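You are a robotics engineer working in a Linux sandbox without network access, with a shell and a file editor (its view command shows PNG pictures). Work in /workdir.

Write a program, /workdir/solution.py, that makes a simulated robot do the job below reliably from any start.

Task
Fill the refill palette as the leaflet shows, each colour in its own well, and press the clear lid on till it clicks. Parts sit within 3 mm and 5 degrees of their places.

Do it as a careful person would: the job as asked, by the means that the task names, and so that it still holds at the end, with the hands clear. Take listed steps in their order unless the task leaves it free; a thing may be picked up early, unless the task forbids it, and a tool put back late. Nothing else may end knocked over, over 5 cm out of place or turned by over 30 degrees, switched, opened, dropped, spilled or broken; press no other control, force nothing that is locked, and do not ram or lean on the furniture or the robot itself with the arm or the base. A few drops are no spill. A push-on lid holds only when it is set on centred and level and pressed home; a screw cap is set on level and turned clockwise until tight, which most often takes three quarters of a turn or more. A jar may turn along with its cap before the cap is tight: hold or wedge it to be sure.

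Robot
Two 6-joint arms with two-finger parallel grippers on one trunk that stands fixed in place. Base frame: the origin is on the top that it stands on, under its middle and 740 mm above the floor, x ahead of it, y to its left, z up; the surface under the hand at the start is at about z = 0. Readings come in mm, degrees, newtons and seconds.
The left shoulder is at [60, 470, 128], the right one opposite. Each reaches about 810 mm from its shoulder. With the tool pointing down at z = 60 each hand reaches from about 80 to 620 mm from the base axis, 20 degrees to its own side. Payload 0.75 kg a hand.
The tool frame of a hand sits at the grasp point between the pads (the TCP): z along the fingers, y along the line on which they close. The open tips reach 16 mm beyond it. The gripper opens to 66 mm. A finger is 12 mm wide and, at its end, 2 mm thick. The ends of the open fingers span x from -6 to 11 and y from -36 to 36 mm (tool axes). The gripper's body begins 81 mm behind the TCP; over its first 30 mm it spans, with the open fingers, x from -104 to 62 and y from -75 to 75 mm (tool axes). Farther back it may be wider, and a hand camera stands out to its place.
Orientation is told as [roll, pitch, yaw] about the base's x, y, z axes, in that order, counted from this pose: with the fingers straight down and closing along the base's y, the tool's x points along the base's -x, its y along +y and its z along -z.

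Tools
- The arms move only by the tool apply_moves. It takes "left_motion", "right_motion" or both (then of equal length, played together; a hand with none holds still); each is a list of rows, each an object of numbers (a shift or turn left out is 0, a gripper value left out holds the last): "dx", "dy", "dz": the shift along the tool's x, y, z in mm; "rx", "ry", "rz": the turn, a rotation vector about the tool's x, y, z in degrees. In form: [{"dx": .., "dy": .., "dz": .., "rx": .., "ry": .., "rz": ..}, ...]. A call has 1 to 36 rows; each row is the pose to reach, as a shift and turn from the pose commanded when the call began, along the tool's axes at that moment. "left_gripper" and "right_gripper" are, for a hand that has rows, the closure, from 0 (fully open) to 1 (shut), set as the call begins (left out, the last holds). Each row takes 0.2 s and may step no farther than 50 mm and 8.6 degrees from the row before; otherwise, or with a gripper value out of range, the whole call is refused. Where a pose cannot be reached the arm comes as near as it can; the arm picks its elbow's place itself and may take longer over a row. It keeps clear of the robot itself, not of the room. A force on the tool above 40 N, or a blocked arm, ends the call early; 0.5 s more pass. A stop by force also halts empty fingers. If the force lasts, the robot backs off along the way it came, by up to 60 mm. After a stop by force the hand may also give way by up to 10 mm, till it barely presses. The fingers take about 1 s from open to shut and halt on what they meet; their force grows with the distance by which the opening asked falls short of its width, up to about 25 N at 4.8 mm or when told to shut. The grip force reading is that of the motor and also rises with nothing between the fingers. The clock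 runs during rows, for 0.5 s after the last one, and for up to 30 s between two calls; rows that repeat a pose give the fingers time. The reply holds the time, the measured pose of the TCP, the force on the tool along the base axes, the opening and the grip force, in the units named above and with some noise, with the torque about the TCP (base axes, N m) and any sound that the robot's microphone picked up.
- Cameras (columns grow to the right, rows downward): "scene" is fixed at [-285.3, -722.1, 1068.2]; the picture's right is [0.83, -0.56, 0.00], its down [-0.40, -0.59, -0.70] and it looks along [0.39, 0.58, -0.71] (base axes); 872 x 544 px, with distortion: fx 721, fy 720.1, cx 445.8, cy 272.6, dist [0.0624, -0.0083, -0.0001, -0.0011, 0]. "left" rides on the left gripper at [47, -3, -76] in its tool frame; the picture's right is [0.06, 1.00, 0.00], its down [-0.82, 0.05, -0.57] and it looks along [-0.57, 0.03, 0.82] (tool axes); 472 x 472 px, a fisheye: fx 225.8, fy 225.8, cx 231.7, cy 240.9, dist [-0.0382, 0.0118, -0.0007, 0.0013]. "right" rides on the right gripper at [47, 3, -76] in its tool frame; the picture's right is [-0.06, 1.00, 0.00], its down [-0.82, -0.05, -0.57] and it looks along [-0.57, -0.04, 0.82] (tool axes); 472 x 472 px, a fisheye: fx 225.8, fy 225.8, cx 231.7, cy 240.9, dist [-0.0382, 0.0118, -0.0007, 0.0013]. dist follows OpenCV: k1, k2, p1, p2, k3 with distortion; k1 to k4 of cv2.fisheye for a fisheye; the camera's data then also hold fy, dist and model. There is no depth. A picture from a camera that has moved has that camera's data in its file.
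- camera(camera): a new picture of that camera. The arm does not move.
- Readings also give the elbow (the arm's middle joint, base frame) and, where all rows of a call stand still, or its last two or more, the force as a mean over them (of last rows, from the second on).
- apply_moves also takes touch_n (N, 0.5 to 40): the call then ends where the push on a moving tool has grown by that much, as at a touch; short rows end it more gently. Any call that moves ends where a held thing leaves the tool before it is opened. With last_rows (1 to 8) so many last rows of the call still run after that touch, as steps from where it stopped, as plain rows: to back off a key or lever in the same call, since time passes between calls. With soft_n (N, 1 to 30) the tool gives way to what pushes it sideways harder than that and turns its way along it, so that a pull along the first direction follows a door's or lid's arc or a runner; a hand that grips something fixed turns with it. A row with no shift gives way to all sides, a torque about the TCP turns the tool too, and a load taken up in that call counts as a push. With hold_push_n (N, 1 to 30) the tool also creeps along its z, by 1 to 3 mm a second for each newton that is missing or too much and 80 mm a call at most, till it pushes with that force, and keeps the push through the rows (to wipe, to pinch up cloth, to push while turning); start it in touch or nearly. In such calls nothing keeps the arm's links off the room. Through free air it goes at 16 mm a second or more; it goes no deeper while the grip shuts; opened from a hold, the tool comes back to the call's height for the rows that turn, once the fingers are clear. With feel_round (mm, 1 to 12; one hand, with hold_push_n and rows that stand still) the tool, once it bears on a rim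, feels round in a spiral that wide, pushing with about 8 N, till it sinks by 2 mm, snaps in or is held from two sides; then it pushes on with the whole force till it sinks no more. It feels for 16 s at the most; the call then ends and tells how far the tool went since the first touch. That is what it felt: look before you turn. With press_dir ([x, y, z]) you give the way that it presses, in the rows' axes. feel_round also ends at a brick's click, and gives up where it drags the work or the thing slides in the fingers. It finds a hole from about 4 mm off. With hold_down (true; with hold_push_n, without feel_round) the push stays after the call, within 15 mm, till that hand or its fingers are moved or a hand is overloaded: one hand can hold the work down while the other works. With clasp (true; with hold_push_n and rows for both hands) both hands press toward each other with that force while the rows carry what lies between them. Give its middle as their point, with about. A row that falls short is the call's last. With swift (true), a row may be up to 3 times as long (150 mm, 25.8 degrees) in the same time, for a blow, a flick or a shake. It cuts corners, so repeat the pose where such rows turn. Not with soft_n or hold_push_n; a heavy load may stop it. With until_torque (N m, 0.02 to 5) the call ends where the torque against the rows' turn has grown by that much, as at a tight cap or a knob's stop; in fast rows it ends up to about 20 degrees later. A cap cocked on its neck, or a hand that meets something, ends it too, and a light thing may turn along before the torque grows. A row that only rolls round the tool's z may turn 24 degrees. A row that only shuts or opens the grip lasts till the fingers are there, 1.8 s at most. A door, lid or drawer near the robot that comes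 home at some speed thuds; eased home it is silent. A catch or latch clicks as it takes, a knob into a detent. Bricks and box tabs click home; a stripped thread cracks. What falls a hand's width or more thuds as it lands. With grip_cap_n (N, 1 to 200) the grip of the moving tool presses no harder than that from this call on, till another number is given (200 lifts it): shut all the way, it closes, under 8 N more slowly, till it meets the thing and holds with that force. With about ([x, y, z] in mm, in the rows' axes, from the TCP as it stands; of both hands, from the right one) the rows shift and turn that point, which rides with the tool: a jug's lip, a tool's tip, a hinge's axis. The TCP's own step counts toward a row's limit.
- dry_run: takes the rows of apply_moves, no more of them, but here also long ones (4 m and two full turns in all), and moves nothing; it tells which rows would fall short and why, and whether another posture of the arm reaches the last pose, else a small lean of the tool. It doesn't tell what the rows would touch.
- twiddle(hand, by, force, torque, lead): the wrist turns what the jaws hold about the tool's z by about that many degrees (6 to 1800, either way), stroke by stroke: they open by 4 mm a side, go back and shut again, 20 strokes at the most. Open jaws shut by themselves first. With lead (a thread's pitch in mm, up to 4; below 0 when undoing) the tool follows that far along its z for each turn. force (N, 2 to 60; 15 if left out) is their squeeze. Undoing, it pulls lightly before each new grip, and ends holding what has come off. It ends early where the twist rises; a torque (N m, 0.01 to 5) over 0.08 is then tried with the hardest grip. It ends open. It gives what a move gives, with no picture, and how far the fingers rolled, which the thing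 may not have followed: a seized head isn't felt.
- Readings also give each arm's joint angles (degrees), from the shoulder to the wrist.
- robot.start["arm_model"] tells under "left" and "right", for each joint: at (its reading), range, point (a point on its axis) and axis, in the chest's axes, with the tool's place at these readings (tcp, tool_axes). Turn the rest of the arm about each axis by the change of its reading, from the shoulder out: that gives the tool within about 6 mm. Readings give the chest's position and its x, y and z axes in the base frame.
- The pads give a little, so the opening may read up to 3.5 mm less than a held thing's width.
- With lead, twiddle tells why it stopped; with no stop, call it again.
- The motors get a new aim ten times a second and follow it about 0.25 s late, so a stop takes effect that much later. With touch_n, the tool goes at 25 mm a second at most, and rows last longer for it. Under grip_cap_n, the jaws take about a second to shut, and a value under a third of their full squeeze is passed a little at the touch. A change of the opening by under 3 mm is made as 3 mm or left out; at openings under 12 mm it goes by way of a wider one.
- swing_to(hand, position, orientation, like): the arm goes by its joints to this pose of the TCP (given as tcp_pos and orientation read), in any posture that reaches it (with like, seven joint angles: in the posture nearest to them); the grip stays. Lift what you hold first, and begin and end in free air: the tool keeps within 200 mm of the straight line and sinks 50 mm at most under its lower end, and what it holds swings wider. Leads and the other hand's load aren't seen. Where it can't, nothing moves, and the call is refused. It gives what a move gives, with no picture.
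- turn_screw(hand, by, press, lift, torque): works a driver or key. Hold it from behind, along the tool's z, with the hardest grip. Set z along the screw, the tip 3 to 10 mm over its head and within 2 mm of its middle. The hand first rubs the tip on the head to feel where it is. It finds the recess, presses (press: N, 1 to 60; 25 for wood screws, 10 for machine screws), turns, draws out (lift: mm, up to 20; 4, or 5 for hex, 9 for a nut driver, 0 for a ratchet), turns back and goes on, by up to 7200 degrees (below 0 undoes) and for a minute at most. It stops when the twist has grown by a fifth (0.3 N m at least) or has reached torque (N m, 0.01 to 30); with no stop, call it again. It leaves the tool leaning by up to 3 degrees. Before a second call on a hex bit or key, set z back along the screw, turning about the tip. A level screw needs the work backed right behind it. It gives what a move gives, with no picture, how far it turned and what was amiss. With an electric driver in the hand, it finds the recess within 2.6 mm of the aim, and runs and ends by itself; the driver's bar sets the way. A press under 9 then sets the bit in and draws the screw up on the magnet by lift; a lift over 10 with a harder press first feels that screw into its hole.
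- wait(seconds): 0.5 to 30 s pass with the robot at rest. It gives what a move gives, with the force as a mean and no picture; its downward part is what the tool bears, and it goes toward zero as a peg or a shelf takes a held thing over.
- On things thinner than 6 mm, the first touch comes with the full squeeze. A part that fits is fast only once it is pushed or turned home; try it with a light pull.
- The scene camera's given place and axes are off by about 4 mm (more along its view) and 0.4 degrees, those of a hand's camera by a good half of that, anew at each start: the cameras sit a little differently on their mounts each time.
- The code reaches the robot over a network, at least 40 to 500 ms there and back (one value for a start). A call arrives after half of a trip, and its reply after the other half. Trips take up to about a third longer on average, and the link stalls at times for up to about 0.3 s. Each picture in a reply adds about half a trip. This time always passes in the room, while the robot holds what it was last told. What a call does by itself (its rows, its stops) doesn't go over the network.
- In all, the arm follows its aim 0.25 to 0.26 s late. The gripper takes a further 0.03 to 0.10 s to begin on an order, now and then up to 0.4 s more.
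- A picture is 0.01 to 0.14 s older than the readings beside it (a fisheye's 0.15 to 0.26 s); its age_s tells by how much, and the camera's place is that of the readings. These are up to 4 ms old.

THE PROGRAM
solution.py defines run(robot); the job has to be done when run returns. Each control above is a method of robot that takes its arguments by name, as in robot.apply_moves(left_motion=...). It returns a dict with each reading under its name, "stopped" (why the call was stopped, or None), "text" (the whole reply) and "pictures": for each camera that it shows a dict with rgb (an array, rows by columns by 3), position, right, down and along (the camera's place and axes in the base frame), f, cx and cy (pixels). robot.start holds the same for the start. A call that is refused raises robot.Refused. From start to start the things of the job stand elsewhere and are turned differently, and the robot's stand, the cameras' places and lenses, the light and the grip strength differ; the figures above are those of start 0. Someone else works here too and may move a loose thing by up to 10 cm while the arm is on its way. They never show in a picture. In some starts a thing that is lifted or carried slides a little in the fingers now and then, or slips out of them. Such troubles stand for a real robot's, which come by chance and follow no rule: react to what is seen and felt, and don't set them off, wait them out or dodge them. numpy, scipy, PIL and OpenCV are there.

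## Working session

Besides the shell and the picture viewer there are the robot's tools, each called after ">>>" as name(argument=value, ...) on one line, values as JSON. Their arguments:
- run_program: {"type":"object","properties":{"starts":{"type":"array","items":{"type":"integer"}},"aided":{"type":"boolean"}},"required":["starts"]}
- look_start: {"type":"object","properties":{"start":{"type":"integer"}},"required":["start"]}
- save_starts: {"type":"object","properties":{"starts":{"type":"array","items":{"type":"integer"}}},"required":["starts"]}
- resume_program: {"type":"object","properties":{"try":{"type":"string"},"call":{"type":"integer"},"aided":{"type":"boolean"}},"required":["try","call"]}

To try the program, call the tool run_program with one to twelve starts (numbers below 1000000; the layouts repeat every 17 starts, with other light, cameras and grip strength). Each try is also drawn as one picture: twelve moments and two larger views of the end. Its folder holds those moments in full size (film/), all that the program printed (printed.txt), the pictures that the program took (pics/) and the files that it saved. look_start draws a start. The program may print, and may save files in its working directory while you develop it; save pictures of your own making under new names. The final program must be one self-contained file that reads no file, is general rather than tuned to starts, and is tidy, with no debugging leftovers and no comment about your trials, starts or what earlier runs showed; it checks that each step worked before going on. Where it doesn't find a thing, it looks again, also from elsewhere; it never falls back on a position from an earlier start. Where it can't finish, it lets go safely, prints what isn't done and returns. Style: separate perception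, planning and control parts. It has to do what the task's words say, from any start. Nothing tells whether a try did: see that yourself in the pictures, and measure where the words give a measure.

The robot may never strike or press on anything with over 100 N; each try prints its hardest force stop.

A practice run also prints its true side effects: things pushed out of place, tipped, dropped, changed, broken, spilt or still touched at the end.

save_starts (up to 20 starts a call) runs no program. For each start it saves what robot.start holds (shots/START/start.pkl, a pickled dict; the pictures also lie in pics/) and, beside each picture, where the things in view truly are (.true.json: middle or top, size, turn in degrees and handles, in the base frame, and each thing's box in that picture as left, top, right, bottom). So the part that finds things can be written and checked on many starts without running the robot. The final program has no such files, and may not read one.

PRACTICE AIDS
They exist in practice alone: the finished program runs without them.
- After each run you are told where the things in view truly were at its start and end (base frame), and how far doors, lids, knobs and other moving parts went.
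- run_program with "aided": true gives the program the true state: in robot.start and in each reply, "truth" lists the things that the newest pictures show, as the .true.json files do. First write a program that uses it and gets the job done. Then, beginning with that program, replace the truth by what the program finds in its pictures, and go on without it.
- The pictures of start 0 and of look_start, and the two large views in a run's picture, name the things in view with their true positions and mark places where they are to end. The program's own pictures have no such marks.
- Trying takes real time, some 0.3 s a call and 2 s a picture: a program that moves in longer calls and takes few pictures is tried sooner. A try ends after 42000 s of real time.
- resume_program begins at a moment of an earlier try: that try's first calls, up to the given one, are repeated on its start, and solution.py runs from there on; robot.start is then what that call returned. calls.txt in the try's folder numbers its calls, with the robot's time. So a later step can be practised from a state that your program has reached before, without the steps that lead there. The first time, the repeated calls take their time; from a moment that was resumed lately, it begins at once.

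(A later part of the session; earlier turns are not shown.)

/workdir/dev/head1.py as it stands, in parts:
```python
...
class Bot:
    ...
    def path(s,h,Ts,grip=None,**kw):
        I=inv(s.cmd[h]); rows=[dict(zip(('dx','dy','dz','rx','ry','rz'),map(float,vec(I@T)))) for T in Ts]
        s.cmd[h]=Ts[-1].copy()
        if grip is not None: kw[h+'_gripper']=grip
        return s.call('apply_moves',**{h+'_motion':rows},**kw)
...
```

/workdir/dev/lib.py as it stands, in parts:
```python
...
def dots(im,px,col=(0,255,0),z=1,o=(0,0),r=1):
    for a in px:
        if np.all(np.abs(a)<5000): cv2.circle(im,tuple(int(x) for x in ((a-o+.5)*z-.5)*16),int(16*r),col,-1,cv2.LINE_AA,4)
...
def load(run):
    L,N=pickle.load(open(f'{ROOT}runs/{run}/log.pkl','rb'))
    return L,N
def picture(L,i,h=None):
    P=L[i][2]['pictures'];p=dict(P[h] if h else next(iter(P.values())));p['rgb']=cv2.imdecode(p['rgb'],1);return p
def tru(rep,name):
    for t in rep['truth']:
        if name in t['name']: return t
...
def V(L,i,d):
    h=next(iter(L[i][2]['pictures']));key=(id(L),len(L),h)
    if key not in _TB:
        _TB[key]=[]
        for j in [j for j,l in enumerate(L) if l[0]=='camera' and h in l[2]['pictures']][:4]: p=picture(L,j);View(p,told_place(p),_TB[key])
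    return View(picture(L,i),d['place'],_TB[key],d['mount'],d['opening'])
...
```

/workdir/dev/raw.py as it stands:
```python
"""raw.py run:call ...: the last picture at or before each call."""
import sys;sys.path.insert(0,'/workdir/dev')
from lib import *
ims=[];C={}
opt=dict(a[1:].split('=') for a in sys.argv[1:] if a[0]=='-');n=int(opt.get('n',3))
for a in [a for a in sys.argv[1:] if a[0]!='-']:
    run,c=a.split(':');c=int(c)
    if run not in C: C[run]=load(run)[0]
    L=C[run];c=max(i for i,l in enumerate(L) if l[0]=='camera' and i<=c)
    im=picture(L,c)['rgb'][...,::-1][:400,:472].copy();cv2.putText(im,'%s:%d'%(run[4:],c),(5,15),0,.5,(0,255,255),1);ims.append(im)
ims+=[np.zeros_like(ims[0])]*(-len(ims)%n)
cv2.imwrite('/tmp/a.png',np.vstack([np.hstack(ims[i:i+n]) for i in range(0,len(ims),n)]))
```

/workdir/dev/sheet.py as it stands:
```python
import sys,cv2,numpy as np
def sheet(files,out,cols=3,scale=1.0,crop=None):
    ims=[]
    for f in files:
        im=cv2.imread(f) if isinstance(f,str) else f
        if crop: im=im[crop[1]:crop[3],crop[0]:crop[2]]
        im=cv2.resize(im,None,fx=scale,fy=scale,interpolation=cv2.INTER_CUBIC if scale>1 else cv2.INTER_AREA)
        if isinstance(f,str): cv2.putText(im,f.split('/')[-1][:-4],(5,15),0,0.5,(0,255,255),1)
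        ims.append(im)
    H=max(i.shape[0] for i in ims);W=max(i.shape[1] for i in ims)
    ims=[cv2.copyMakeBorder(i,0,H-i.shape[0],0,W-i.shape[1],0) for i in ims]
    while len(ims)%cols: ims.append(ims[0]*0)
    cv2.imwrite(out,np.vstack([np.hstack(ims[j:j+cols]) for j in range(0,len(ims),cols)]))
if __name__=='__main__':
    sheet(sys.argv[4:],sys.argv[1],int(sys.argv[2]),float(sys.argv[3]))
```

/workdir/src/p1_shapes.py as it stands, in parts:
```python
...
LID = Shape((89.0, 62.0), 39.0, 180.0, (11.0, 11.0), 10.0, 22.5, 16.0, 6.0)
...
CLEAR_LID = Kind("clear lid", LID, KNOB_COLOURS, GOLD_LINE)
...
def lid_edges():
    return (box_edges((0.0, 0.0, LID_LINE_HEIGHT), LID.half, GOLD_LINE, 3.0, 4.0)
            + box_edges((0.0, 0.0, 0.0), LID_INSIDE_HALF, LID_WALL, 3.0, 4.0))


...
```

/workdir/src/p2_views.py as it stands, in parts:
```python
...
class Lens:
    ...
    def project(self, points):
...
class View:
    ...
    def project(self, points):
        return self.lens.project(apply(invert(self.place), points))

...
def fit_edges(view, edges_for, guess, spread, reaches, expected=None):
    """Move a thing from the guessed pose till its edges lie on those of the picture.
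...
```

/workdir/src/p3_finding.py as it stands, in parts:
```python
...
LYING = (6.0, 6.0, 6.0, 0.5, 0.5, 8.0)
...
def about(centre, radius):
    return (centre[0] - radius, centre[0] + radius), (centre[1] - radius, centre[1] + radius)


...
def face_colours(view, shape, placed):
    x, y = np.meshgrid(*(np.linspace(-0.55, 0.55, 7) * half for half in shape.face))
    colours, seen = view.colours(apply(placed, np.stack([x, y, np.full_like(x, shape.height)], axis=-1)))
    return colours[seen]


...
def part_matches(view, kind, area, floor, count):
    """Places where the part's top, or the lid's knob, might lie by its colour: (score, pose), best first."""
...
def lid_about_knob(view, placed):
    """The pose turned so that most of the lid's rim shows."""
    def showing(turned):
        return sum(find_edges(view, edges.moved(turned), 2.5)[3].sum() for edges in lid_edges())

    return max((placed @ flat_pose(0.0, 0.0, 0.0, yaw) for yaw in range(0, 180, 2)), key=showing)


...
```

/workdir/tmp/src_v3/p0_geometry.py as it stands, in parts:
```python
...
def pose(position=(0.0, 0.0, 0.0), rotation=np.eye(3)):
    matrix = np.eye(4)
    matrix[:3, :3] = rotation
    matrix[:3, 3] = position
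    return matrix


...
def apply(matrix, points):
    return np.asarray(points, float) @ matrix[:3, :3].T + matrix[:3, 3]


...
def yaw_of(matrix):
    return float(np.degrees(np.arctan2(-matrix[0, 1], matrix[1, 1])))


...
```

>>> run_program(starts=[0,8,9,12,4,6], aided=true)

```text
start 0: the program ran to its end; ended at 806 s after 447 calls; force stops 0; side effects: none; picture: runs/024_start0/film.png
truly, at the start (base frame, mm): refill palette middle [299.0, -2.0, 7.0], turned -6.0 degrees; cream eyeshadow refill middle [134.0, 176.0, 6.0], turned 171.0 degrees; gold eyeshadow refill middle [283.0, 213.0, 10.0], turned -90.0 degrees; brown eyeshadow refill middle [283.0, 357.0, 10.0], turned -90.0 degrees; teal eyeshadow refill middle [117.0, 225.0, 6.0], turned 18.0 degrees; purple eyeshadow refill middle [229.0, 357.0, 10.0], turned -90.0 degrees; black eyeshadow refill middle [283.0, 309.0, 10.0], turned -90.0 degrees; pink blusher refill middle [342.0, 245.0, 10.0], turned -86.0 degrees; orange blusher refill middle [342.0, 325.0, 10.0], turned -95.0 degrees; double-ended brush middle [93.0, -104.0, 6.0], turned 38.0 degrees; mini lip gloss middle [214.0, -268.0, 10.0], turned -84.0 degrees; clear palette lid middle [314.0, -208.0, 28.0], turned -89.0 degrees; palette leaflet middle [515.0, 60.0, 133.0], turned -90.0 degrees; lid tray middle [284.0, -208.0, 13.0], turned -89.0 degrees; blue eyeshadow refill middle [283.0, 261.0, 10.0], turned -90.0 degrees; green eyeshadow refill middle [229.0, 309.0, 10.0], turned -90.0 degrees
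truly, at the end (base frame, mm): refill palette middle [263.0, 65.0, 7.0], turned -9.0 degrees; cream eyeshadow refill middle [204.0, 110.0, 14.0], turned 18.0 degrees; gold eyeshadow refill middle [243.0, 104.0, 14.0], turned -108.0 degrees; brown eyeshadow refill middle [283.0, 98.0, 14.0], turned -99.0 degrees; teal eyeshadow refill middle [198.0, 68.0, 14.0], turned -7.0 degrees; purple eyeshadow refill middle [238.0, 62.0, 14.0], turned 179.0 degrees; black eyeshadow refill middle [277.0, 56.0, 14.0], turned 22.0 degrees; pink blusher refill middle [326.0, 92.0, 14.0], turned -9.0 degrees; orange blusher refill middle [320.0, 49.0, 14.0], turned -99.0 degrees; double-ended brush middle [225.0, 26.0, 16.0], turned 171.0 degrees; mini lip gloss middle [308.0, 13.0, 16.0], turned -9.0 degrees; clear palette lid middle [265.0, 58.0, 33.0], turned 172.0 degrees; blue plug middle [351.0, -536.0, 5.0], turned -90.0 degrees; lit mirror middle [475.0, -542.0, 105.0], turned -90.0 degrees; blue plug middle [349.0, -604.0, 5.0], turned -90.0 degrees; blue lead middle [246.0, -570.0, 2.0]
drop gold eyeshadow [253. 118.  35.]
Setback with the gold eyeshadow: it slipped out of the fingers.
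drop teal eyeshadow [120. 214.  39.]
Setback with the teal eyeshadow: it slipped out of the fingers.
drop brush [170. -42.  36.]
Setback with the brush: it slipped out of the fingers.
drop clear lid [266.  65.  32.]
Setback with the lid: it slipped out of the fingers.
Not done: the clear lid can't be found within reach.
calls 448 pics 132 real 889 cpu 112

start 8: the program ran to its end; ended at 799 s after 442 calls; force stops 0; side effects: none; picture: runs/024_start8/film.png
truly, at the start (base frame, mm): refill palette middle [287.0, 23.0, 7.0], turned -87.0 degrees; cream eyeshadow refill middle [99.0, 304.0, 6.0], turned 121.0 degrees; gold eyeshadow refill middle [283.0, 213.0, 10.0], turned -90.0 degrees; brown eyeshadow refill middle [283.0, 357.0, 10.0], turned -90.0 degrees; teal eyeshadow refill middle [87.0, 203.0, 6.0], turned 135.0 degrees; purple eyeshadow refill middle [229.0, 357.0, 10.0], turned -90.0 degrees; black eyeshadow refill middle [283.0, 309.0, 10.0], turned -90.0 degrees; pink blusher refill middle [342.0, 245.0, 10.0], turned -86.0 degrees; orange blusher refill middle [342.0, 325.0, 10.0], turned -95.0 degrees; double-ended brush middle [102.0, -183.0, 6.0], turned 116.0 degrees; mini lip gloss middle [182.0, -66.0, 6.0], turned -83.0 degrees; clear palette lid middle [315.0, -220.0, 28.0], turned -88.0 degrees; palette leaflet middle [515.0, 60.0, 133.0], turned -90.0 degrees; blue eyeshadow refill middle [283.0, 261.0, 10.0], turned -90.0 degrees; refill tray middle [285.0, 285.0, 7.0], turned -90.0 degrees; green eyeshadow refill middle [229.0, 309.0, 10.0], turned -90.0 degrees
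truly, at the end (base frame, mm): refill palette middle [286.0, 23.0, 7.0], turned -87.0 degrees; cream eyeshadow refill middle [319.0, 90.0, 14.0], turned -106.0 degrees; gold eyeshadow refill middle [321.0, 50.0, 14.0], turned 17.0 degrees; brown eyeshadow refill middle [323.0, 9.0, 14.0], turned -141.0 degrees; teal eyeshadow refill middle [277.0, 87.0, 14.0], turned -153.0 degrees; purple eyeshadow refill middle [279.0, 48.0, 14.0], turned -147.0 degrees; black eyeshadow refill middle [280.0, 8.0, 14.0], turned 62.0 degrees; pink blusher refill middle [325.0, -34.0, 14.0], turned -87.0 degrees; orange blusher refill middle [282.0, -36.0, 14.0], turned -87.0 degrees; double-ended brush middle [241.0, 51.0, 16.0], turned -87.0 degrees; mini lip gloss middle [245.0, -31.0, 16.0], turned 93.0 degrees; clear palette lid middle [286.0, 23.0, 27.0], turned -87.0 degrees; blue plug middle [350.0, -536.0, 5.0], turned -90.0 degrees; lit mirror middle [475.0, -542.0, 105.0], turned -90.0 degrees; blue plug middle [349.0, -604.0, 5.0], turned -90.0 degrees; blue lead middle [246.0, -570.0, 2.0]
drop gold eyeshadow [287. 194.  40.]
Setback with the gold eyeshadow: it slipped out of the fingers.
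Setback with the gold eyeshadow: the fingers don't get down beside it.
Setback with the gold eyeshadow: the fingers don't get down beside it.
Setback with the gold eyeshadow: the fingers don't get down beside it.
Setback with the gold eyeshadow: the fingers don't get down beside it.
Setback with the gold eyeshadow: the fingers don't get down beside it.
drop brown eyeshadow [289. 348.  43.]
Setback with the brown eyeshadow: it slipped out of the fingers.
drop purple eyeshadow [267. 111.  37.]
Setback with the purple eyeshadow: it slipped out of the fingers.
drop brush [ 140. -114.   38.]
Setback with the brush: it slipped out of the fingers.
The palette is filled and its lid is on.
calls 443 pics 119 real 827 cpu 45

start 9: the program ran to its end; ended at 576 s after 375 calls; force stops 0; side effects: none; picture: runs/024_start9/film.png
truly, at the start (base frame, mm): refill palette middle [322.0, 46.0, 7.0], turned -94.0 degrees; cream eyeshadow refill middle [106.0, 183.0, 6.0], turned -63.0 degrees; gold eyeshadow refill middle [287.0, 211.0, 10.0], turned -93.0 degrees; brown eyeshadow refill middle [296.0, 355.0, 10.0], turned -93.0 degrees; teal eyeshadow refill middle [133.0, 270.0, 6.0], turned 167.0 degrees; purple eyeshadow refill middle [242.0, 358.0, 10.0], turned -93.0 degrees; black eyeshadow refill middle [293.0, 307.0, 10.0], turned -93.0 degrees; pink blusher refill middle [348.0, 240.0, 10.0], turned -89.0 degrees; orange blusher refill middle [353.0, 320.0, 10.0], turned -98.0 degrees; double-ended brush middle [102.0, -152.0, 6.0], turned 143.0 degrees; mini lip gloss middle [208.0, -268.0, 10.0], turned -85.0 degrees; clear palette lid middle [310.0, -210.0, 28.0], turned -90.0 degrees; palette leaflet middle [515.0, 60.0, 133.0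], turned -90.0 degrees; lid tray middle [280.0, -210.0, 13.0], turned -90.0 degrees; blue eyeshadow refill middle [290.0, 259.0, 10.0], turned -93.0 degrees; refill tray middle [294.0, 283.0, 7.0], turned -93.0 degrees
truly, at the end (base frame, mm): refill palette middle [321.0, 47.0, 7.0], turned -94.0 degrees; cream eyeshadow refill middle [362.0, 109.0, 14.0], turned 69.0 degrees; gold eyeshadow refill middle [359.0, 70.0, 14.0], turned -107.0 degrees; brown eyeshadow refill middle [356.0, 30.0, 14.0], turned -166.0 degrees; teal eyeshadow refill middle [318.0, 112.0, 14.0], turned -66.0 degrees; purple eyeshadow refill middle [316.0, 72.0, 14.0], turned -67.0 degrees; black eyeshadow refill middle [313.0, 33.0, 14.0], turned 54.0 degrees; pink blusher refill middle [353.0, -14.0, 14.0], turned -94.0 degrees; orange blusher refill middle [346.0, 224.0, 10.0], turned 72.0 degrees; double-ended brush middle [279.0, 80.0, 16.0], turned -94.0 degrees; mini lip gloss middle [274.0, -3.0, 16.0], turned -94.0 degrees; clear palette lid middle [312.0, -209.0, 28.0], turned -91.0 degrees; blue plug middle [350.0, -536.0, 5.0], turned -90.0 degrees; lit mirror middle [475.0, -542.0, 105.0], turned -90.0 degrees; blue lead middle [246.0, -570.0, 2.0]; blue plug middle [349.0, -604.0, 5.0], turned -90.0 degrees
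drop cream eyeshadow [362. 112.  34.]
Setback with the cream eyeshadow: it slipped out of the fingers.
drop gold eyeshadow [341. 107.  36.]
Setback with the gold eyeshadow: it slipped out of the fingers.
drop orange blusher [335. 187.  37.]
Setback with the orange blusher: it slipped out of the fingers.
drop lip gloss [ 226. -225.   58.]
Setback with the lip gloss: it slipped out of the fingers.
Not done: the orange blusher can't be found within reach; so the lid is left off.
calls 376 pics 107 real 620 cpu 49

start 12: the program ran to its end; ended at 641 s after 374 calls; force stops 0; side effects: none; picture: runs/024_start12/film.png
truly, at the start (base frame, mm): refill palette middle [260.0, 46.0, 7.0], turned 83.0 degrees; cream eyeshadow refill middle [123.0, 187.0, 6.0], turned 125.0 degrees; gold eyeshadow refill middle [286.0, 209.0, 10.0], turned -92.0 degrees; brown eyeshadow refill middle [290.0, 353.0, 10.0], turned -92.0 degrees; teal eyeshadow refill middle [62.0, 213.0, 6.0], turned 130.0 degrees; purple eyeshadow refill middle [237.0, 355.0, 10.0], turned -92.0 degrees; black eyeshadow refill middle [289.0, 305.0, 10.0], turned -92.0 degrees; pink blusher refill middle [346.0, 239.0, 10.0], turned -88.0 degrees; orange blusher refill middle [348.0, 319.0, 10.0], turned -97.0 degrees; double-ended brush middle [116.0, -128.0, 6.0], turned 176.0 degrees; mini lip gloss middle [108.0, -193.0, 6.0], turned -107.0 degrees; clear palette lid middle [310.0, -210.0, 28.0], turned -90.0 degrees; palette leaflet middle [514.0, 66.0, 133.0], turned -90.0 degrees; lid tray middle [280.0, -210.0, 13.0], turned -90.0 degrees; blue eyeshadow refill middle [287.0, 257.0, 10.0], turned -92.0 degrees; green eyeshadow refill middle [235.0, 307.0, 10.0],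 turned -92.0 degrees
truly, at the end (base frame, mm): refill palette middle [259.0, 58.0, 7.0], turned 86.0 degrees; cream eyeshadow refill middle [218.0, -4.0, 14.0], turned 93.0 degrees; gold eyeshadow refill middle [221.0, 36.0, 14.0], turned -106.0 degrees; brown eyeshadow refill middle [225.0, 76.0, 14.0], turned -147.0 degrees; teal eyeshadow refill middle [261.0, -7.0, 14.0], turned -125.0 degrees; purple eyeshadow refill middle [264.0, 33.0, 14.0], turned -86.0 degrees; black eyeshadow refill middle [268.0, 73.0, 14.0], turned 32.0 degrees; pink blusher refill middle [228.0, 120.0, 14.0], turned 86.0 degrees; orange blusher refill middle [271.0, 117.0, 14.0], turned -94.0 degrees; double-ended brush middle [301.0, 33.0, 17.0], turned 86.0 degrees; mini lip gloss middle [307.0, 107.0, 16.0], turned -94.0 degrees; clear palette lid middle [284.0, -80.0, 42.0], turned -95.0 degrees; blue plug middle [350.0, -536.0, 5.0], turned -90.0 degrees; lit mirror middle [475.0, -542.0, 105.0], turned -90.0 degrees; blue lead middle [246.0, -570.0, 2.0]; blue plug middle [349.0, -604.0, 5.0], turned -90.0 degrees
drop pink blusher [343. 239.  43.]
Setback with the pink blusher: it slipped out of the fingers.
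drop clear lid [ 289. -102.   39.]
Setback with the lid: it slipped out of the fingers.
Not done: the clear lid can't be found within reach.
calls 375 pics 110 real 720 cpu 92

start 4: the program ran to its end; ended at 748 s after 452 calls; force stops 0; side effects: none; picture: runs/024_start4/film.png
truly, at the start (base frame, mm): refill palette middle [246.0, 44.0, 7.0], turned -72.0 degrees; cream eyeshadow refill middle [62.0, 234.0, 6.0], turned 43.0 degrees; gold eyeshadow refill middle [283.0, 213.0, 10.0], turned -90.0 degrees; brown eyeshadow refill middle [283.0, 357.0, 10.0], turned -90.0 degrees; teal eyeshadow refill middle [144.0, 201.0, 6.0], turned -66.0 degrees; purple eyeshadow refill middle [229.0, 357.0, 10.0], turned -90.0 degrees; black eyeshadow refill middle [283.0, 309.0, 10.0], turned -90.0 degrees; pink blusher refill middle [342.0, 245.0, 10.0], turned -86.0 degrees; orange blusher refill middle [342.0, 325.0, 10.0], turned -95.0 degrees; double-ended brush middle [92.0, -181.0, 6.0], turned -97.0 degrees; mini lip gloss middle [215.0, -270.0, 10.0], turned -84.0 degrees; clear palette lid middle [316.0, -210.0, 28.0], turned -89.0 degrees; lit mirror middle [475.0, -542.0, 105.0], turned -90.0 degrees; blue plug middle [350.0, -536.0, 5.0], turned -90.0 degrees; purple pyjama top middle [528.0, -353.0, 44.0], its own corners (two of the hem, then the upper outer ends) [[622.0, -345.0, 4.0], [518.0, -371.0, 2.0], [609.0, -224.0, 12.0], [597.0, -412.0, 1.0]], the middle of its top edge [418.0, -321.0, 4.0], 12% lying open; blue plug middle [349.0, -604.0, 5.0], turned -90.0 degrees
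truly, at the end (base frame, mm): refill palette middle [246.0, 44.0, 7.0], turned -72.0 degrees; cream eyeshadow refill middle [260.0, 117.0, 14.0], turned -147.0 degrees; gold eyeshadow refill middle [272.0, 80.0, 14.0], turned -85.0 degrees; brown eyeshadow refill middle [284.0, 42.0, 14.0], turned -142.0 degrees; teal eyeshadow refill middle [219.0, 104.0, 14.0], turned 2.0 degrees; purple eyeshadow refill middle [231.0, 66.0, 14.0], turned 60.0 degrees; black eyeshadow refill middle [243.0, 28.0, 14.0], turned 13.0 degrees; pink blusher refill middle [298.0, 0.0, 14.0], turned -72.0 degrees; orange blusher refill middle [257.0, -14.0, 14.0], turned -71.0 degrees; double-ended brush middle [195.0, 61.0, 16.0], turned -72.0 degrees; mini lip gloss middle [220.0, -19.0, 16.0], turned 109.0 degrees; clear palette lid middle [298.0, -131.0, 37.0], turned -82.0 degrees; blue plug middle [350.0, -536.0, 5.0], turned -90.0 degrees; lit mirror middle [475.0, -542.0, 105.0], turned -90.0 degrees; blue lead middle [246.0, -570.0, 2.0]; blue plug middle [349.0, -604.0, 5.0], turned -90.0 degrees
Setback with the cream eyeshadow: it no longer lies where it was seen.
drop cream eyeshadow [ 33. 300.  49.]
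Setback with the cream eyeshadow: it slipped out of the fingers.
drop orange blusher [274.  65.  35.]
Setback with the orange blusher: it slipped out of the fingers.
drop lip gloss [215. -38.  58.]
Setback with the lip gloss: it slipped out of the fingers.
drop clear lid [ 292. -136.   42.]
Setback with the lid: it slipped out of the fingers.
Not done: the clear lid can't be found within reach.
calls 453 pics 140 real 832 cpu 95

start 6: the program ran to its end; ended at 662 s after 351 calls; force stops 0; side effects: none; picture: runs/024_start6/film.png
truly, at the start (base frame, mm): refill palette middle [294.0, 65.0, 7.0], turned -93.0 degrees; cream eyeshadow refill middle [69.0, 333.0, 6.0], turned -91.0 degrees; gold eyeshadow refill middle [283.0, 213.0, 10.0], turned -90.0 degrees; brown eyeshadow refill middle [283.0, 357.0, 10.0], turned -90.0 degrees; teal eyeshadow refill middle [145.0, 240.0, 6.0], turned 171.0 degrees; purple eyeshadow refill middle [229.0, 357.0, 10.0], turned -90.0 degrees; black eyeshadow refill middle [283.0, 309.0, 10.0], turned -90.0 degrees; pink blusher refill middle [342.0, 245.0, 10.0], turned -86.0 degrees; orange blusher refill middle [342.0, 325.0, 10.0], turned -95.0 degrees; double-ended brush middle [117.0, -79.0, 6.0], turned 30.0 degrees; mini lip gloss middle [190.0, -265.0, 10.0], turned 97.0 degrees; clear palette lid middle [310.0, -218.0, 28.0], turned -87.0 degrees; lit mirror middle [475.0, -542.0, 105.0], turned -90.0 degrees; blue plug middle [350.0, -536.0, 5.0], turned -90.0 degrees; purple pyjama top middle [528.0, -353.0, 44.0], its own corners (two of the hem, then the upper outer ends) [[622.0, -345.0, 4.0], [518.0, -371.0, 2.0], [609.0, -224.0, 12.0], [597.0, -412.0, 1.0]], the middle of its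 top edge [418.0, -321.0, 4.0], 12% lying open; blue plug middle [349.0, -604.0, 5.0], turned -90.0 degrees
truly, at the end (base frame, mm): refill palette middle [294.0, 66.0, 7.0], turned -93.0 degrees; cream eyeshadow refill middle [323.0, 167.0, 14.0], turned -3.0 degrees; gold eyeshadow refill middle [331.0, 89.0, 14.0], turned -45.0 degrees; brown eyeshadow refill middle [328.0, 49.0, 14.0], turned -123.0 degrees; teal eyeshadow refill middle [290.0, 131.0, 14.0], turned -83.0 degrees; purple eyeshadow refill middle [288.0, 92.0, 14.0], turned -3.0 degrees; black eyeshadow refill middle [286.0, 51.0, 14.0], turned 57.0 degrees; pink blusher refill middle [326.0, 5.0, 14.0], turned -3.0 degrees; orange blusher refill middle [283.0, 8.0, 14.0], turned -3.0 degrees; double-ended brush middle [251.0, 100.0, 16.0], turned 87.0 degrees; mini lip gloss middle [247.0, 16.0, 16.0], turned -93.0 degrees; clear palette lid middle [310.0, -218.0, 28.0], turned -87.0 degrees; blue plug middle [350.0, -536.0, 5.0], turned -90.0 degrees; lit mirror middle [475.0, -542.0, 105.0], turned -90.0 degrees; blue lead middle [246.0, -570.0, 2.0]; blue plug middle [349.0, -604.0, 5.0], turned -90.0 degrees
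drop cream eyeshadow [280. 169. 104.]
Setback with the cream eyeshadow: it slipped out of the fingers.
drop gold eyeshadow [288. 199.  41.]
Setback with the gold eyeshadow: it slipped out of the fingers.
Not done: the cream eyeshadow can't be found within reach; so the lid is left off.
calls 352 pics 104 real 698 cpu 38
```

```bash
cd /workdir; python3 - <<'E'
import sys;sys.path.insert(0,'/workdir/dev')
from lib import *
for run in ('024_start0','024_start12','024_start4'):
    L,N=load(run);k=[i for i,t,d in N if t=='put_in_place' and 'lid' in d['part']];print(run,k)
    for i,t,d in N:
        if t=='look' and i>k[0]:
            T=tru(L[i][2],'clear palette lid');P=tru(L[i][2],'refill palette')
            print('  ',i,d['hand'][0],d['tool'][:3,3].round(),'yaw %.0f'%yaw_of(d['tool']),T and (T['centre'],T['yaw'],T['tilt']),P and P['centre'])
for run,n in (('024_start9','orange'),('024_start6','cream')):
    L,N=load(run);print(run,[ (t['centre'],t['tilt']) for t in [tru(l[2],n) for l in L if 'truth' in l[2]] if t][-1])
E
```

```text
024_start0 [374, 405]
   376 r [ 271. -208.   93.] yaw -178 ([314.0, -208.0, 28.0], -89.0, 0) [263.0, 65.0, 7.0]
   378 r [ 181. -185.   96.] yaw -179 ([314.0, -208.0, 28.0], -89.0, 0) [263.0, 65.0, 7.0]
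   380 r [ 181. -186.  129.] yaw -179 ([314.0, -208.0, 28.0], -89.0, 0) [263.0, 65.0, 7.0]
   383 r [ 200. -170.  127.] yaw 0 ([314.0, -208.0, 28.0], -89.0, 0) [263.0, 65.0, 7.0]
   385 r [ 320. -221.  127.] yaw 0 ([314.0, -208.0, 28.0], -89.0, 0) [263.0, 65.0, 7.0]
   387 r [ 365. -201.   93.] yaw 1 ([314.0, -208.0, 28.0], -89.0, 0) [263.0, 65.0, 7.0]
   389 r [ 319. -203.   65.] yaw 1 ([314.0, -208.0, 28.0], -89.0, 0) [263.0, 65.0, 7.0]
   395 r [ 320. -203.   50.] yaw 1 ([314.0, -208.0, 28.0], -89.0, 0) [263.0, 65.0, 7.0]
   405 r [259.  56. 115.] yaw 69 ([265.0, 58.0, 33.0], 172.0, 4) [263.0, 65.0, 7.0]
   408 l [272. 119. 120.] yaw 81 ([265.0, 58.0, 33.0], 172.0, 4) [263.0, 65.0, 7.0]
   410 l [272. 119. 129.] yaw 81 ([265.0, 58.0, 33.0], 172.0, 4) [263.0, 65.0, 7.0]
   412 l [201. 170. 129.] yaw 0 ([265.0, 58.0, 33.0], 172.0, 4) [263.0, 65.0, 7.0]
   414 l [320. 222. 127.] yaw 0 ([265.0, 58.0, 33.0], 172.0, 4) [263.0, 65.0, 7.0]
   416 l [319.  20. 129.] yaw -0 ([265.0, 58.0, 33.0], 172.0, 4) [263.0, 65.0, 7.0]
   418 l [180.  -0. 130.] yaw 0 ([265.0, 58.0, 33.0], 172.0, 4) [263.0, 65.0, 7.0]
   420 l [211. 330. 130.] yaw -0 ([265.0, 58.0, 33.0], 172.0, 4) [263.0, 65.0, 7.0]
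   422 l [260. 200. 126.] yaw -90 ([265.0, 58.0, 33.0], 172.0, 4) [263.0, 65.0, 7.0]
   425 r [ 201. -170.  126.] yaw -0 ([265.0, 58.0, 33.0], 172.0, 4) [263.0, 65.0, 7.0]
   427 r [ 319. -219.  126.] yaw 0 ([265.0, 58.0, 33.0], 172.0, 4) [263.0, 65.0, 7.0]
   429 r [321. -20. 130.] yaw -0 ([265.0, 58.0, 33.0], 172.0, 4) [263.0, 65.0, 7.0]
   431 r [180.   2. 129.] yaw 0 ([265.0, 58.0, 33.0], 172.0, 4) [263.0, 65.0, 7.0]
   433 r [ 211. -330.  130.] yaw 0 ([265.0, 58.0, 33.0], 172.0, 4) [263.0, 65.0, 7.0]
   435 r [ 260. -201.  126.] yaw 90 ([265.0, 58.0, 33.0], 172.0, 4) [263.0, 65.0, 7.0]
   439 r [273.  16.  89.] yaw -90 ([265.0, 58.0, 33.0], 172.0, 4) [263.0, 65.0, 7.0]
   442 l [233.  41.  89.] yaw -90 ([265.0, 58.0, 33.0], 172.0, 4) [263.0, 65.0, 7.0]
   444 l [383. 261.  87.] yaw 180 ([265.0, 58.0, 33.0], 172.0, 4) [263.0, 65.0, 7.0]
024_start12 [316, 333]
   318 r [ 356. -203.   95.] yaw 0 ([310.0, -210.0, 28.0], -90.0, 0) [259.0, 47.0, 7.0]
   320 r [ 316. -202.   64.] yaw 1 ([310.0, -210.0, 28.0], -90.0, 0) [259.0, 47.0, 7.0]
   324 r [ 315. -204.   48.] yaw 1 ([310.0, -210.0, 28.0], -90.0, 0) [259.0, 47.0, 7.0]
   333 r [260.  59. 109.] yaw 69 ([284.0, -80.0, 42.0], -95.0, 7) [259.0, 58.0, 7.0]
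   335 r [209.  59. 127.] yaw 173 ([284.0, -80.0, 42.0], -95.0, 7) [259.0, 58.0, 7.0]
   337 r [209.  59. 125.] yaw 173 ([284.0, -80.0, 42.0], -95.0, 7) [259.0, 58.0, 7.0]
   340 r [ 200. -170.  130.] yaw -0 ([284.0, -80.0, 42.0], -95.0, 7) [259.0, 58.0, 7.0]
   342 r [ 319. -221.  127.] yaw 0 ([284.0, -80.0, 42.0], -95.0, 7) [259.0, 58.0, 7.0]
   344 r [319. -21. 128.] yaw 0 ([284.0, -80.0, 42.0], -95.0, 7) [259.0, 58.0, 7.0]
   346 r [181.   0. 130.] yaw -0 ([284.0, -80.0, 42.0], -95.0, 7) [259.0, 58.0, 7.0]
   348 r [ 209. -329.  129.] yaw 0 ([284.0, -80.0, 42.0], -95.0, 7) [259.0, 58.0, 7.0]
   350 r [ 260. -200.  127.] yaw 90 ([284.0, -80.0, 42.0], -95.0, 7) [259.0, 58.0, 7.0]
   353 l [200. 170. 128.] yaw -0 ([284.0, -80.0, 42.0], -95.0, 7) [259.0, 58.0, 7.0]
   355 l [320. 221. 130.] yaw -0 ([284.0, -80.0, 42.0], -95.0, 7) [259.0, 58.0, 7.0]
   357 l [319.  21. 128.] yaw -0 ([284.0, -80.0, 42.0], -95.0, 7) [259.0, 58.0, 7.0]
   359 l [179.  -1. 130.] yaw 0 ([284.0, -80.0, 42.0], -95.0, 7) [259.0, 58.0, 7.0]
   361 l [211. 330. 129.] yaw -0 ([284.0, -80.0, 42.0], -95.0, 7) [259.0, 58.0, 7.0]
   363 l [260. 200. 128.] yaw -90 ([284.0, -80.0, 42.0], -95.0, 7) [259.0, 58.0, 7.0]
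   367 l [274.   2.  92.] yaw 90 ([284.0, -80.0, 42.0], -95.0, 7) [259.0, 58.0, 7.0]
   369 l [261.  60.  93.] yaw 90 ([284.0, -80.0, 42.0], -95.0, 7) [259.0, 58.0, 7.0]
   372 r [ 283. -153.   88.] yaw -90 ([284.0, -80.0, 42.0], -95.0, 7) [259.0, 58.0, 7.0]
024_start4 [393, 410]
   395 r [ 360. -203.   95.] yaw 1 ([316.0, -210.0, 28.0], -89.0, 0) [246.0, 44.0, 7.0]
   397 r [ 317. -207.   62.] yaw 2 ([316.0, -210.0, 28.0], -89.0, 0) [246.0, 44.0, 7.0]
   401 r [ 318. -207.   49.] yaw 2 ([316.0, -211.0, 28.0], -89.0, 0) [246.0, 44.0, 7.0]
   410 r [245.  62. 110.] yaw 71 ([298.0, -131.0, 37.0], -82.0, 5) [246.0, 44.0, 7.0]
   412 r [193.  32. 128.] yaw -161 ([298.0, -131.0, 37.0], -82.0, 5) [246.0, 44.0, 7.0]
   414 r [193.  31. 129.] yaw -161 ([298.0, -131.0, 37.0], -82.0, 5) [246.0, 44.0, 7.0]
   417 r [ 200. -169.  129.] yaw -0 ([298.0, -131.0, 37.0], -82.0, 5) [246.0, 44.0, 7.0]
   419 r [ 320. -221.  128.] yaw -0 ([298.0, -131.0, 37.0], -82.0, 5) [246.0, 44.0, 7.0]
   421 r [ 343. -117.  101.] yaw 11 ([298.0, -131.0, 37.0], -82.0, 5) [246.0, 44.0, 7.0]
   423 r [319. -20. 128.] yaw 0 ([298.0, -131.0, 37.0], -82.0, 5) [246.0, 44.0, 7.0]
   425 r [180.   1. 129.] yaw 0 ([298.0, -131.0, 37.0], -82.0, 5) [246.0, 44.0, 7.0]
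   427 r [ 210. -330.  128.] yaw -0 ([298.0, -131.0, 37.0], -82.0, 5) [246.0, 44.0, 7.0]
   429 r [ 260. -201.  127.] yaw 90 ([298.0, -131.0, 37.0], -82.0, 5) [246.0, 44.0, 7.0]
   432 l [201. 170. 127.] yaw -0 ([298.0, -131.0, 37.0], -82.0, 5) [246.0, 44.0, 7.0]
   434 l [319. 222. 126.] yaw 0 ([298.0, -131.0, 37.0], -82.0, 5) [246.0, 44.0, 7.0]
   436 l [319.  20. 129.] yaw -0 ([298.0, -131.0, 37.0], -82.0, 5) [246.0, 44.0, 7.0]
   438 l [179.   0. 128.] yaw -0 ([298.0, -131.0, 37.0], -82.0, 5) [246.0, 44.0, 7.0]
   440 l [210. 330. 129.] yaw -0 ([298.0, -131.0, 37.0], -82.0, 5) [246.0, 44.0, 7.0]
   442 l [259. 201. 126.] yaw -90 ([298.0, -131.0, 37.0], -82.0, 5) [246.0, 44.0, 7.0]
   446 r [ 262. -261.   89.] yaw -90 ([298.0, -131.0, 37.0], -82.0, 5) [246.0, 44.0, 7.0]
   448 r [ 244. -196.   89.] yaw -90 ([298.0, -131.0, 37.0], -82.0, 5) [246.0, 44.0, 7.0]
   450 r [ 296. -176.   89.] yaw -90 ([298.0, -131.0, 37.0], -82.0, 5) [246.0, 44.0, 7.0]
024_start9 ([346.0, 224.0, 10.0], 180)
024_start6 ([323.0, 167.0, 14.0], 54)
```

```bash
cd /workdir; python3 dev/raw.py 024_start0:408 024_start0:416 024_start12:342 024_start12:344 024_start4:419 024_start4:421; python3 dev/sm.py 024_start0 374 388 -v | grep -v "None$" | cut -c1-140
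```

```text
 374     0 look right (222.3 60.3 74.1 y149.5 t0.2) op 65.5
 374     0 follow_palette (264.0 69.6 -0.6 y-8.6 t0.1) n344 s0.88
 374     0 track_part cream eyeshadow (205.4 114.6 7.5 y131.5 t0.1) -> (203.1 118.2 2.2 y131.5 t0.0) n48 s1.00
 374     0 put_in_place {'part': 'clear lid'}
 376     0 look right (270.7 -208.2 93.4 y-178.3 t0.5) op 32.5
 376     0 track_part clear lid (228.5 -183.3 8.0 y94.0 t0.0) -> (231.4 -184.7 8.6 y91.3 t0.1) n134 s0.57
 376     0 track_part clear lid (329.0 -220.8 8.0 y90.0 t0.0) -> (328.2 -222.2 10.5 y91.3 t0.1) n140 s0.38
 376     0 search_part clear lid floor 8 (231.4 -184.7 8.6 y91.3 t0.1) n134 s0.57
 378     0 look right (181.5 -184.6 95.6 y-178.8 t0.4) op 32.5
 378     0 track_part clear lid (274.4 -239.2 8.0 y6.0 t0.0) -> (272.7 -242.2 14.1 y1.4 t0.2) n93 s0.41
 378     0 track_part clear lid (271.4 -200.2 8.0 y2.0 t0.0) -> (270.3 -198.9 9.5 y1.4 t0.0) n87 s0.36
 378     0 track_part clear lid (268.4 -177.7 8.0 y2.0 t0.0) -> (269.2 -176.6 7.6 y1.2 t0.0) n107 s0.43
 380     0 look right (181.1 -185.5 129.5 y-178.6 t0.1) op 32.5
 380     0 track_part clear lid (316.8 -203.0 8.0 y92.0 t0.0) -> (318.3 -202.9 7.2 y90.7 t0.2) n120 s0.61
 380     0 track_part clear lid (270.3 -161.0 8.0 y6.0 t0.0) -> (269.7 -157.7 11.7 y1.2 t0.1) n159 s0.60
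 380     0 track_part clear lid (274.8 -206.0 8.0 y92.0 t0.0) -> (276.2 -203.4 7.0 y91.1 t0.1) n108 s0.38
 380     0 track_part clear lid (271.8 -177.5 8.0 y4.0 t0.0) -> (269.2 -177.1 8.1 y1.3 t0.1) n122 s0.45
 383     0 look right (200.2 -170.3 126.6 y0.1 t0.5) op 32.5
 383     0 track_part clear lid (314.7 -202.5 8.0 y90.0 t0.0) -> (314.5 -202.6 11.2 y91.6 t0.1) n93 s0.78
 385     0 look right (320.1 -221.5 127.2 y0.1 t0.3) op 32.5
 385     0 track_part clear lid (316.2 -203.0 8.0 y90.0 t0.0) -> (316.3 -202.6 7.9 y91.2 t0.3) n173 s0.58
 385     0 search_part clear lid floor 8 (316.3 -202.6 7.9 y91.2 t0.3) n173 s0.58
 387     0 look right (365.1 -200.9 92.8 y1.1 t0.1) op 32.5
 387     0 track_part clear lid (315.8 -201.6 8.0 y92.0 t0.0) -> (316.5 -202.1 8.0 y91.1 t0.2) n214 s0.57
 387     0 search_part clear lid floor 8 (316.5 -202.1 8.0 y91.1 t0.2) n214 s0.57
```

View /tmp/a.png

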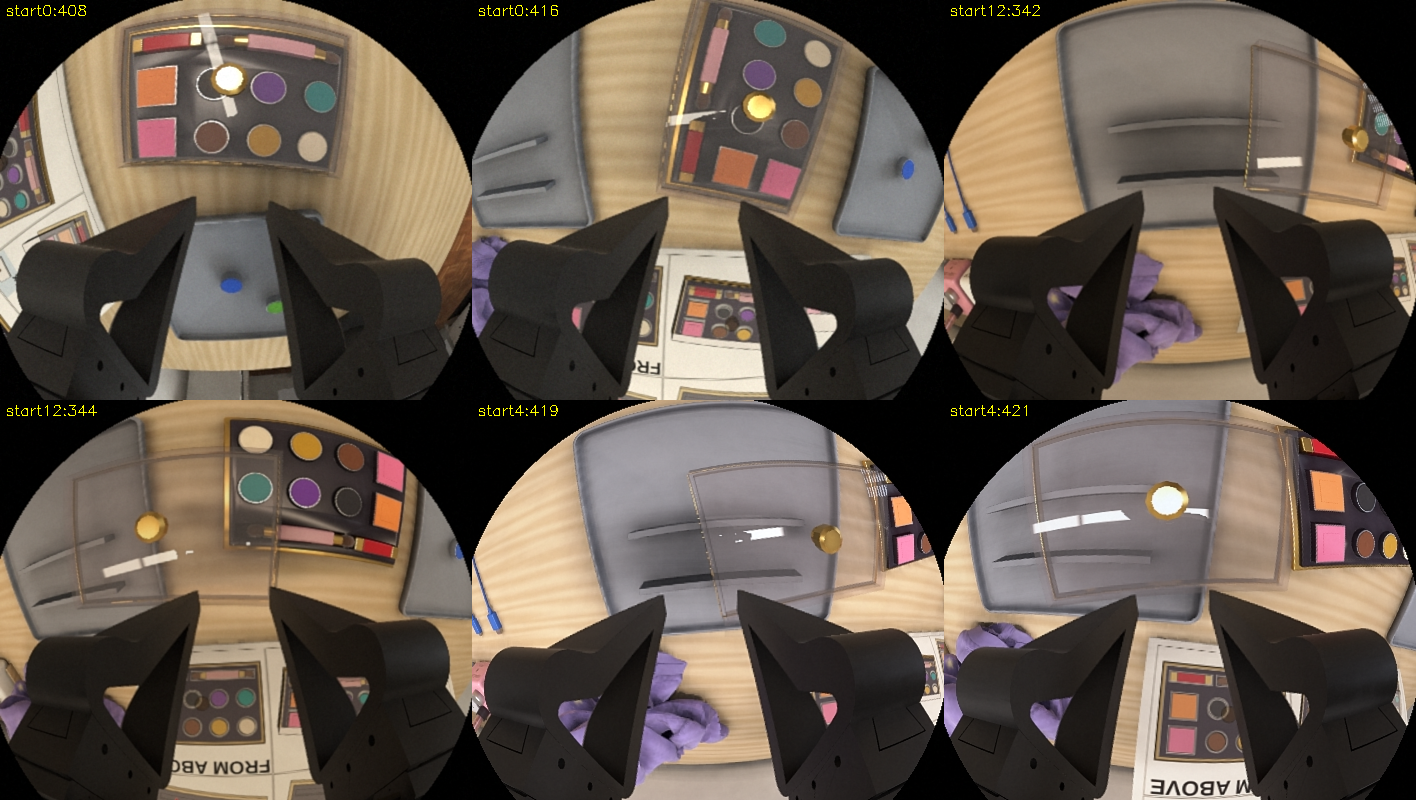

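```bash
cd /workdir; cat > /tmp/t.py <<'E'
import sys;sys.path.insert(0,'/workdir/dev')
from lib import *
L,N=load('024_start0');ims=[]
for c in (376,380):
    d=[d for i,t,d in N if i==c and t=='look'][0];v=V(L,c,d)
    im=cv2.resize(picture(L,c)['rgb'][...,::-1],None,fx=1.5,fy=1.5)
    for s,g in part_matches(v,CLEAR_LID,about((318,-203),140.),8.,8):
        g2=lid_about_knob(v,g);f=fit_edges(v,lambda eye:lid_edges(),g2,LYING,(5,4,3,2,2))
        print(c,'%.2f'%s,g[:2,3],'yaw %.0f'%yaw_of(g2),f.pose[:3,3],f.count,'%.2f %.2f'%(f.support,f.whole),np.round(f.shares,1))
        dots(im,v.project(apply(g,[(0,0,39.)])),(0,255,0),1.5,r=2)
    ims.append(im)
cv2.imwrite('/tmp/a.png',np.hstack(ims))
E
python3 /tmp/t.py
```

```text
376 0.27 [ 331. -256.] yaw 92 [ 332.55 -254.26    2.48] 85 0.24 0.23 [0.  0.8 0.  0.1 0.1 0.6 0.1 0.2]
376 0.22 [ 230.5 -230.5] yaw 96 [ 234.14 -220.6    20.47] 120 0.52 0.32 [0.  0.8 0.  0.3 0.9 0.9 0.  0.2]
376 0.21 [ 229.  -182.5] yaw 92 [ 231.18 -183.96    7.93] 135 0.57 0.36 [0.  0.8 0.6 0.5 0.1 0.9 0.7 0. ]
376 0.21 [ 319. -175.] yaw 100 [ 319.26 -175.47    7.44] 46 0.12 0.12 [0.  0.1 0.1 0.1 0.1 0.3 0.1 0.1]
376 0.21 [ 331. -244.] yaw 92 [ 332.83 -244.02    0.81] 95 0.26 0.25 [0.  1.  0.  0.  0.  0.6 0.1 0.2]
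376 0.18 [ 329.5 -221.5] yaw 92 [ 328.71 -223.06    9.48] 141 0.38 0.38 [0.9 1.  0.  0.  0.6 0.5 0.1 0.1]
376 0.18 [ 319. -187.] yaw 100 [ 319.79 -188.93   10.52] 42 0.11 0.11 [0.  0.1 0.1 0.  0.1 0.2 0.2 0.1]
376 0.17 [ 230.5 -194.5] yaw 92 [ 231.74 -196.82    8.96] 121 0.51 0.32 [0.  0.8 0.1 0.5 0.1 0.9 0.3 0. ]
380 0.57 [ 316.  -203.5] yaw 90 [ 318.28 -202.9     7.3 ] 117 0.59 0.31 [0.7 0.  1.  0.3 0.7 0.  0.9 0.5]
380 0.30 [ 278.5 -260.5] yaw 172 [ 274.11 -260.1     5.08] 39 0.15 0.10 [0.  0.  0.1 0.  0.  0.2 0.4 0.3]
380 0.26 [ 269.5 -161.5] yaw 2 [ 269.45 -157.32   10.92] 161 0.60 0.43 [0.9 0.  0.  1.  0.8 0.1 0.  0.9]
380 0.25 [ 278.5 -247. ] yaw 12 [ 274.92 -250.64    9.09] 37 0.15 0.10 [0.1 0.1 0.  0.  0.4 0.3 0.  0.1]
380 0.23 [ 277.  -218.5] yaw 62 [ 277.32 -218.03   11.54] 26 0.09 0.07 [0.  0.  0.1 0.  0.2 0.2 0.1 0.1]
380 0.23 [ 271. -175.] yaw 2 [ 269.19 -177.11    8.05] 121 0.45 0.32 [1.  0.  0.  0.5 0.8 0.1 0.  0.4]
380 0.23 [ 274.  -203.5] yaw 92 [ 276.2  -203.36    6.93] 109 0.38 0.29 [0.6 0.  0.7 0.  0.4 0.7 0.6 0.1]
380 0.18 [ 277.  -230.5] yaw 2 [ 276.42 -230.31    7.32] 58 0.23 0.15 [0.  0.5 0.  0.  0.5 0.4 0.  0.1]
```

View /tmp/a.png

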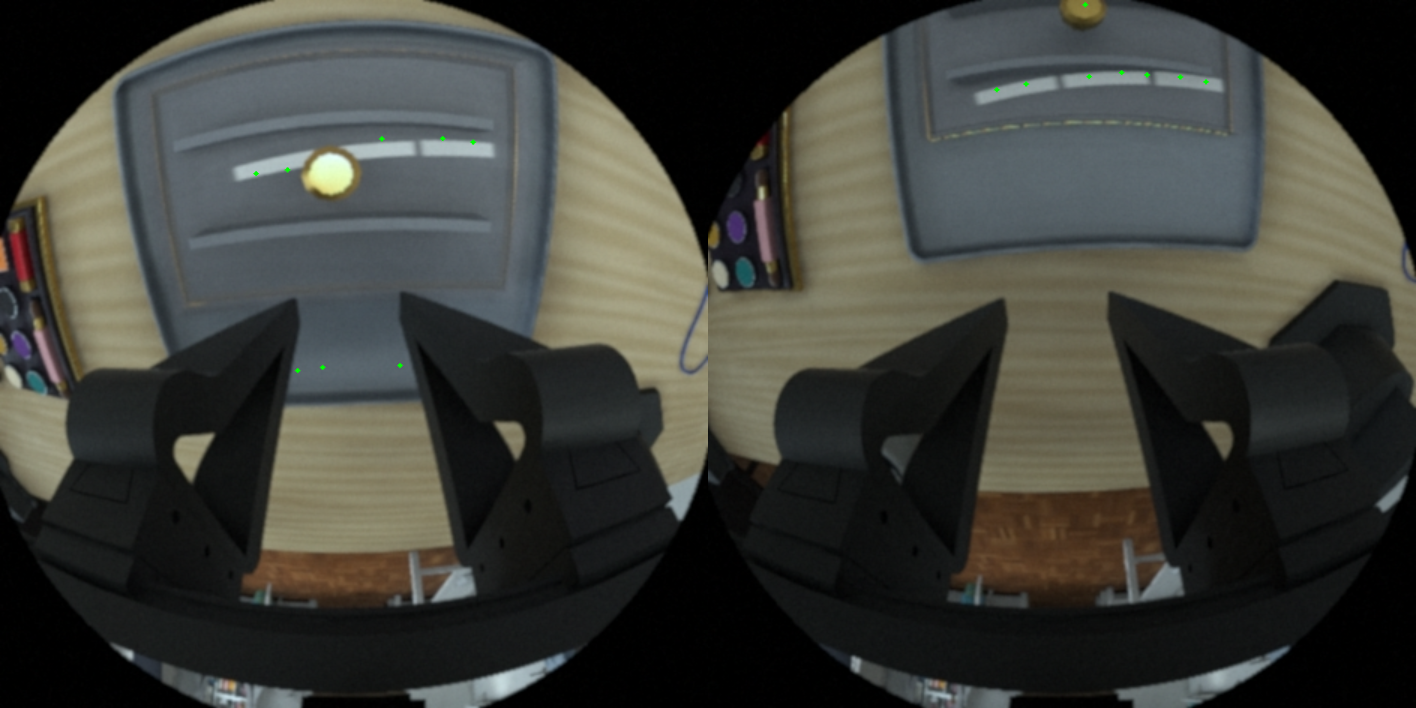

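```bash
cd /workdir; cat > dev/z14.py <<'E'
"""Cache of hand views that show the lid on its tray, with its fitted pose."""
import sys;sys.path.insert(0,'/workdir/dev')
from lib import *
D=[]
for run in sys.argv[1:]:
    L,N=load(run);k=[i for i,t,d in N if t=='put_in_place' and 'lid' in d['part']]
    if not k: continue
    R=[(i,d['pose']) for i,t,d in N if t=='resting_pose' and i>k[0]]
    if not R: continue
    i1,T=R[0];hand=[d['hand'] for i,t,d in N if t=='look' and i==i1][0]
    looks=[(i,d) for i,t,d in N if t=='look' and d['hand']==hand and 30<i<i1]
    far=[(i,d) for i,d in looks if i<k[0] and np.hypot(*(d['place'][:2,3]-T[:2,3]))<130][:1]
    for i,d in far+[(i,d) for i,d in looks if i>k[0]]:
        v=V(L,i,d);c=face_colours(v,LID,T)
        if len(c)<40: continue
        D.append(dict(run=run,i=i,T=T,lens=v.lens.__dict__,image=v.image.astype(np.float16),free=v.free,place=v.place,brightest=v.brightest,col=np.median(c,0)))
pickle.dump(D,open('tmp/lid.pkl','wb'));print(len(D))
for d in sorted(D,key=lambda d:d['col'][1])[::2]: print(d['run'],d['i'],d['col'],d['brightest'],'eye',(d['place'][:3,3]-d['T'][:3,3]).round())
E
python3 dev/z14.py $(ls runs | grep -E "^02[01234]_")
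```

```text
57
024_start4 71 [0.7  0.63 0.41] [1.16 1.35 1.68] eye [-40. -10. 193.]
024_start0 385 [0.89 0.81 0.53] [1.89 1.95 2.43] eye [-46. -16. 199.]
020_start10 292 [0.93 0.84 0.55] [1.49 1.8  2.5 ] eye [-111.  -65.  144.]
022_start14 245 [0.95 0.86 0.58] [1.32 1.58 2.11] eye [-96.  -2. 135.]
024_start0 383 [0.98 0.88 0.61] [1.95 2.   2.49] eye [-166.   35.  198.]
020_start15 298 [0.99 0.91 0.61] [1.34 1.64 2.15] eye [-98. -53. 136.]
022_start30 241 [1.01 0.94 0.63] [1.48 1.83 2.39] eye [-93.  16. 135.]
020_start15 332 [1.23 1.18 0.82] [1.34 1.62 2.12] eye [ 17.   4. 158.]
024_start8 416 [1.13 1.3  1.3 ] [1.14 1.31 1.65] eye [  9.   1. 165.]
020_start8 357 [1.13 1.31 1.64] [1.14 1.31 1.65] eye [ -2.  -4. 166.]
024_start4 395 [1.13 1.32 1.56] [1.14 1.32 1.64] eye [ -1.   7. 160.]
020_start4 312 [1.15 1.34 1.59] [1.15 1.34 1.65] eye [ -1.   5. 160.]
022_start1 320 [1.11 1.35 1.42] [1.23 1.48 1.97] eye [  5.   3. 163.]
021_start111 324 [1.11 1.36 1.73] [1.11 1.36 1.81] eye [  3.  -7. 160.]
023_start9 394 [1.23 1.38 1.11] [1.24 1.47 1.87] eye [ 11.   8. 161.]
021_start105 443 [1.48 1.39 0.97] [1.65 1.94 2.51] eye [ 11.   5. 161.]
020_start6 40 [1.22 1.41 1.68] [1.22 1.41 1.82] eye [  0.   1. 163.]
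023_start12 348 [1.17 1.41 1.53] [1.27 1.57 2.23] eye [ -2.   3. 163.]
021_start102 474 [1.25 1.44 1.88] [1.25 1.44 1.89] eye [ -3. -13. 168.]
020_start9 41 [1.23 1.46 1.45] [1.24 1.47 1.87] eye [  0.   3. 161.]
020_start2 413 [1.28 1.46 1.94] [1.28 1.47 1.96] eye [-10.   0. 162.]
024_start12 318 [1.24 1.5  1.7 ] [1.27 1.56 2.22] eye [ -3.   2. 163.]
023_start5 399 [1.25 1.5  1.49] [1.25 1.51 1.98] eye [ -2.  -2. 161.]
021_start108 301 [1.24 1.52 1.59] [1.25 1.53 2.26] eye [  4.  -0. 162.]
021_start110 480 [1.27 1.55 1.86] [1.32 1.61 2.2 ] eye [  6.   3. 165.]
020_start12 381 [1.27 1.57 1.87] [1.28 1.57 2.23] eye [ -1.   3. 161.]
020_start16 325 [1.38 1.65 2.31] [1.39 1.66 2.37] eye [ -1.  -9. 163.]
022_start3 337 [1.47 1.75 1.67] [1.47 1.76 2.42] eye [  6.  -2. 164.]
024_start0 376 [1.75 1.94 1.72] [1.95 2.   2.49] eye [  6.  -7. 165.]
```

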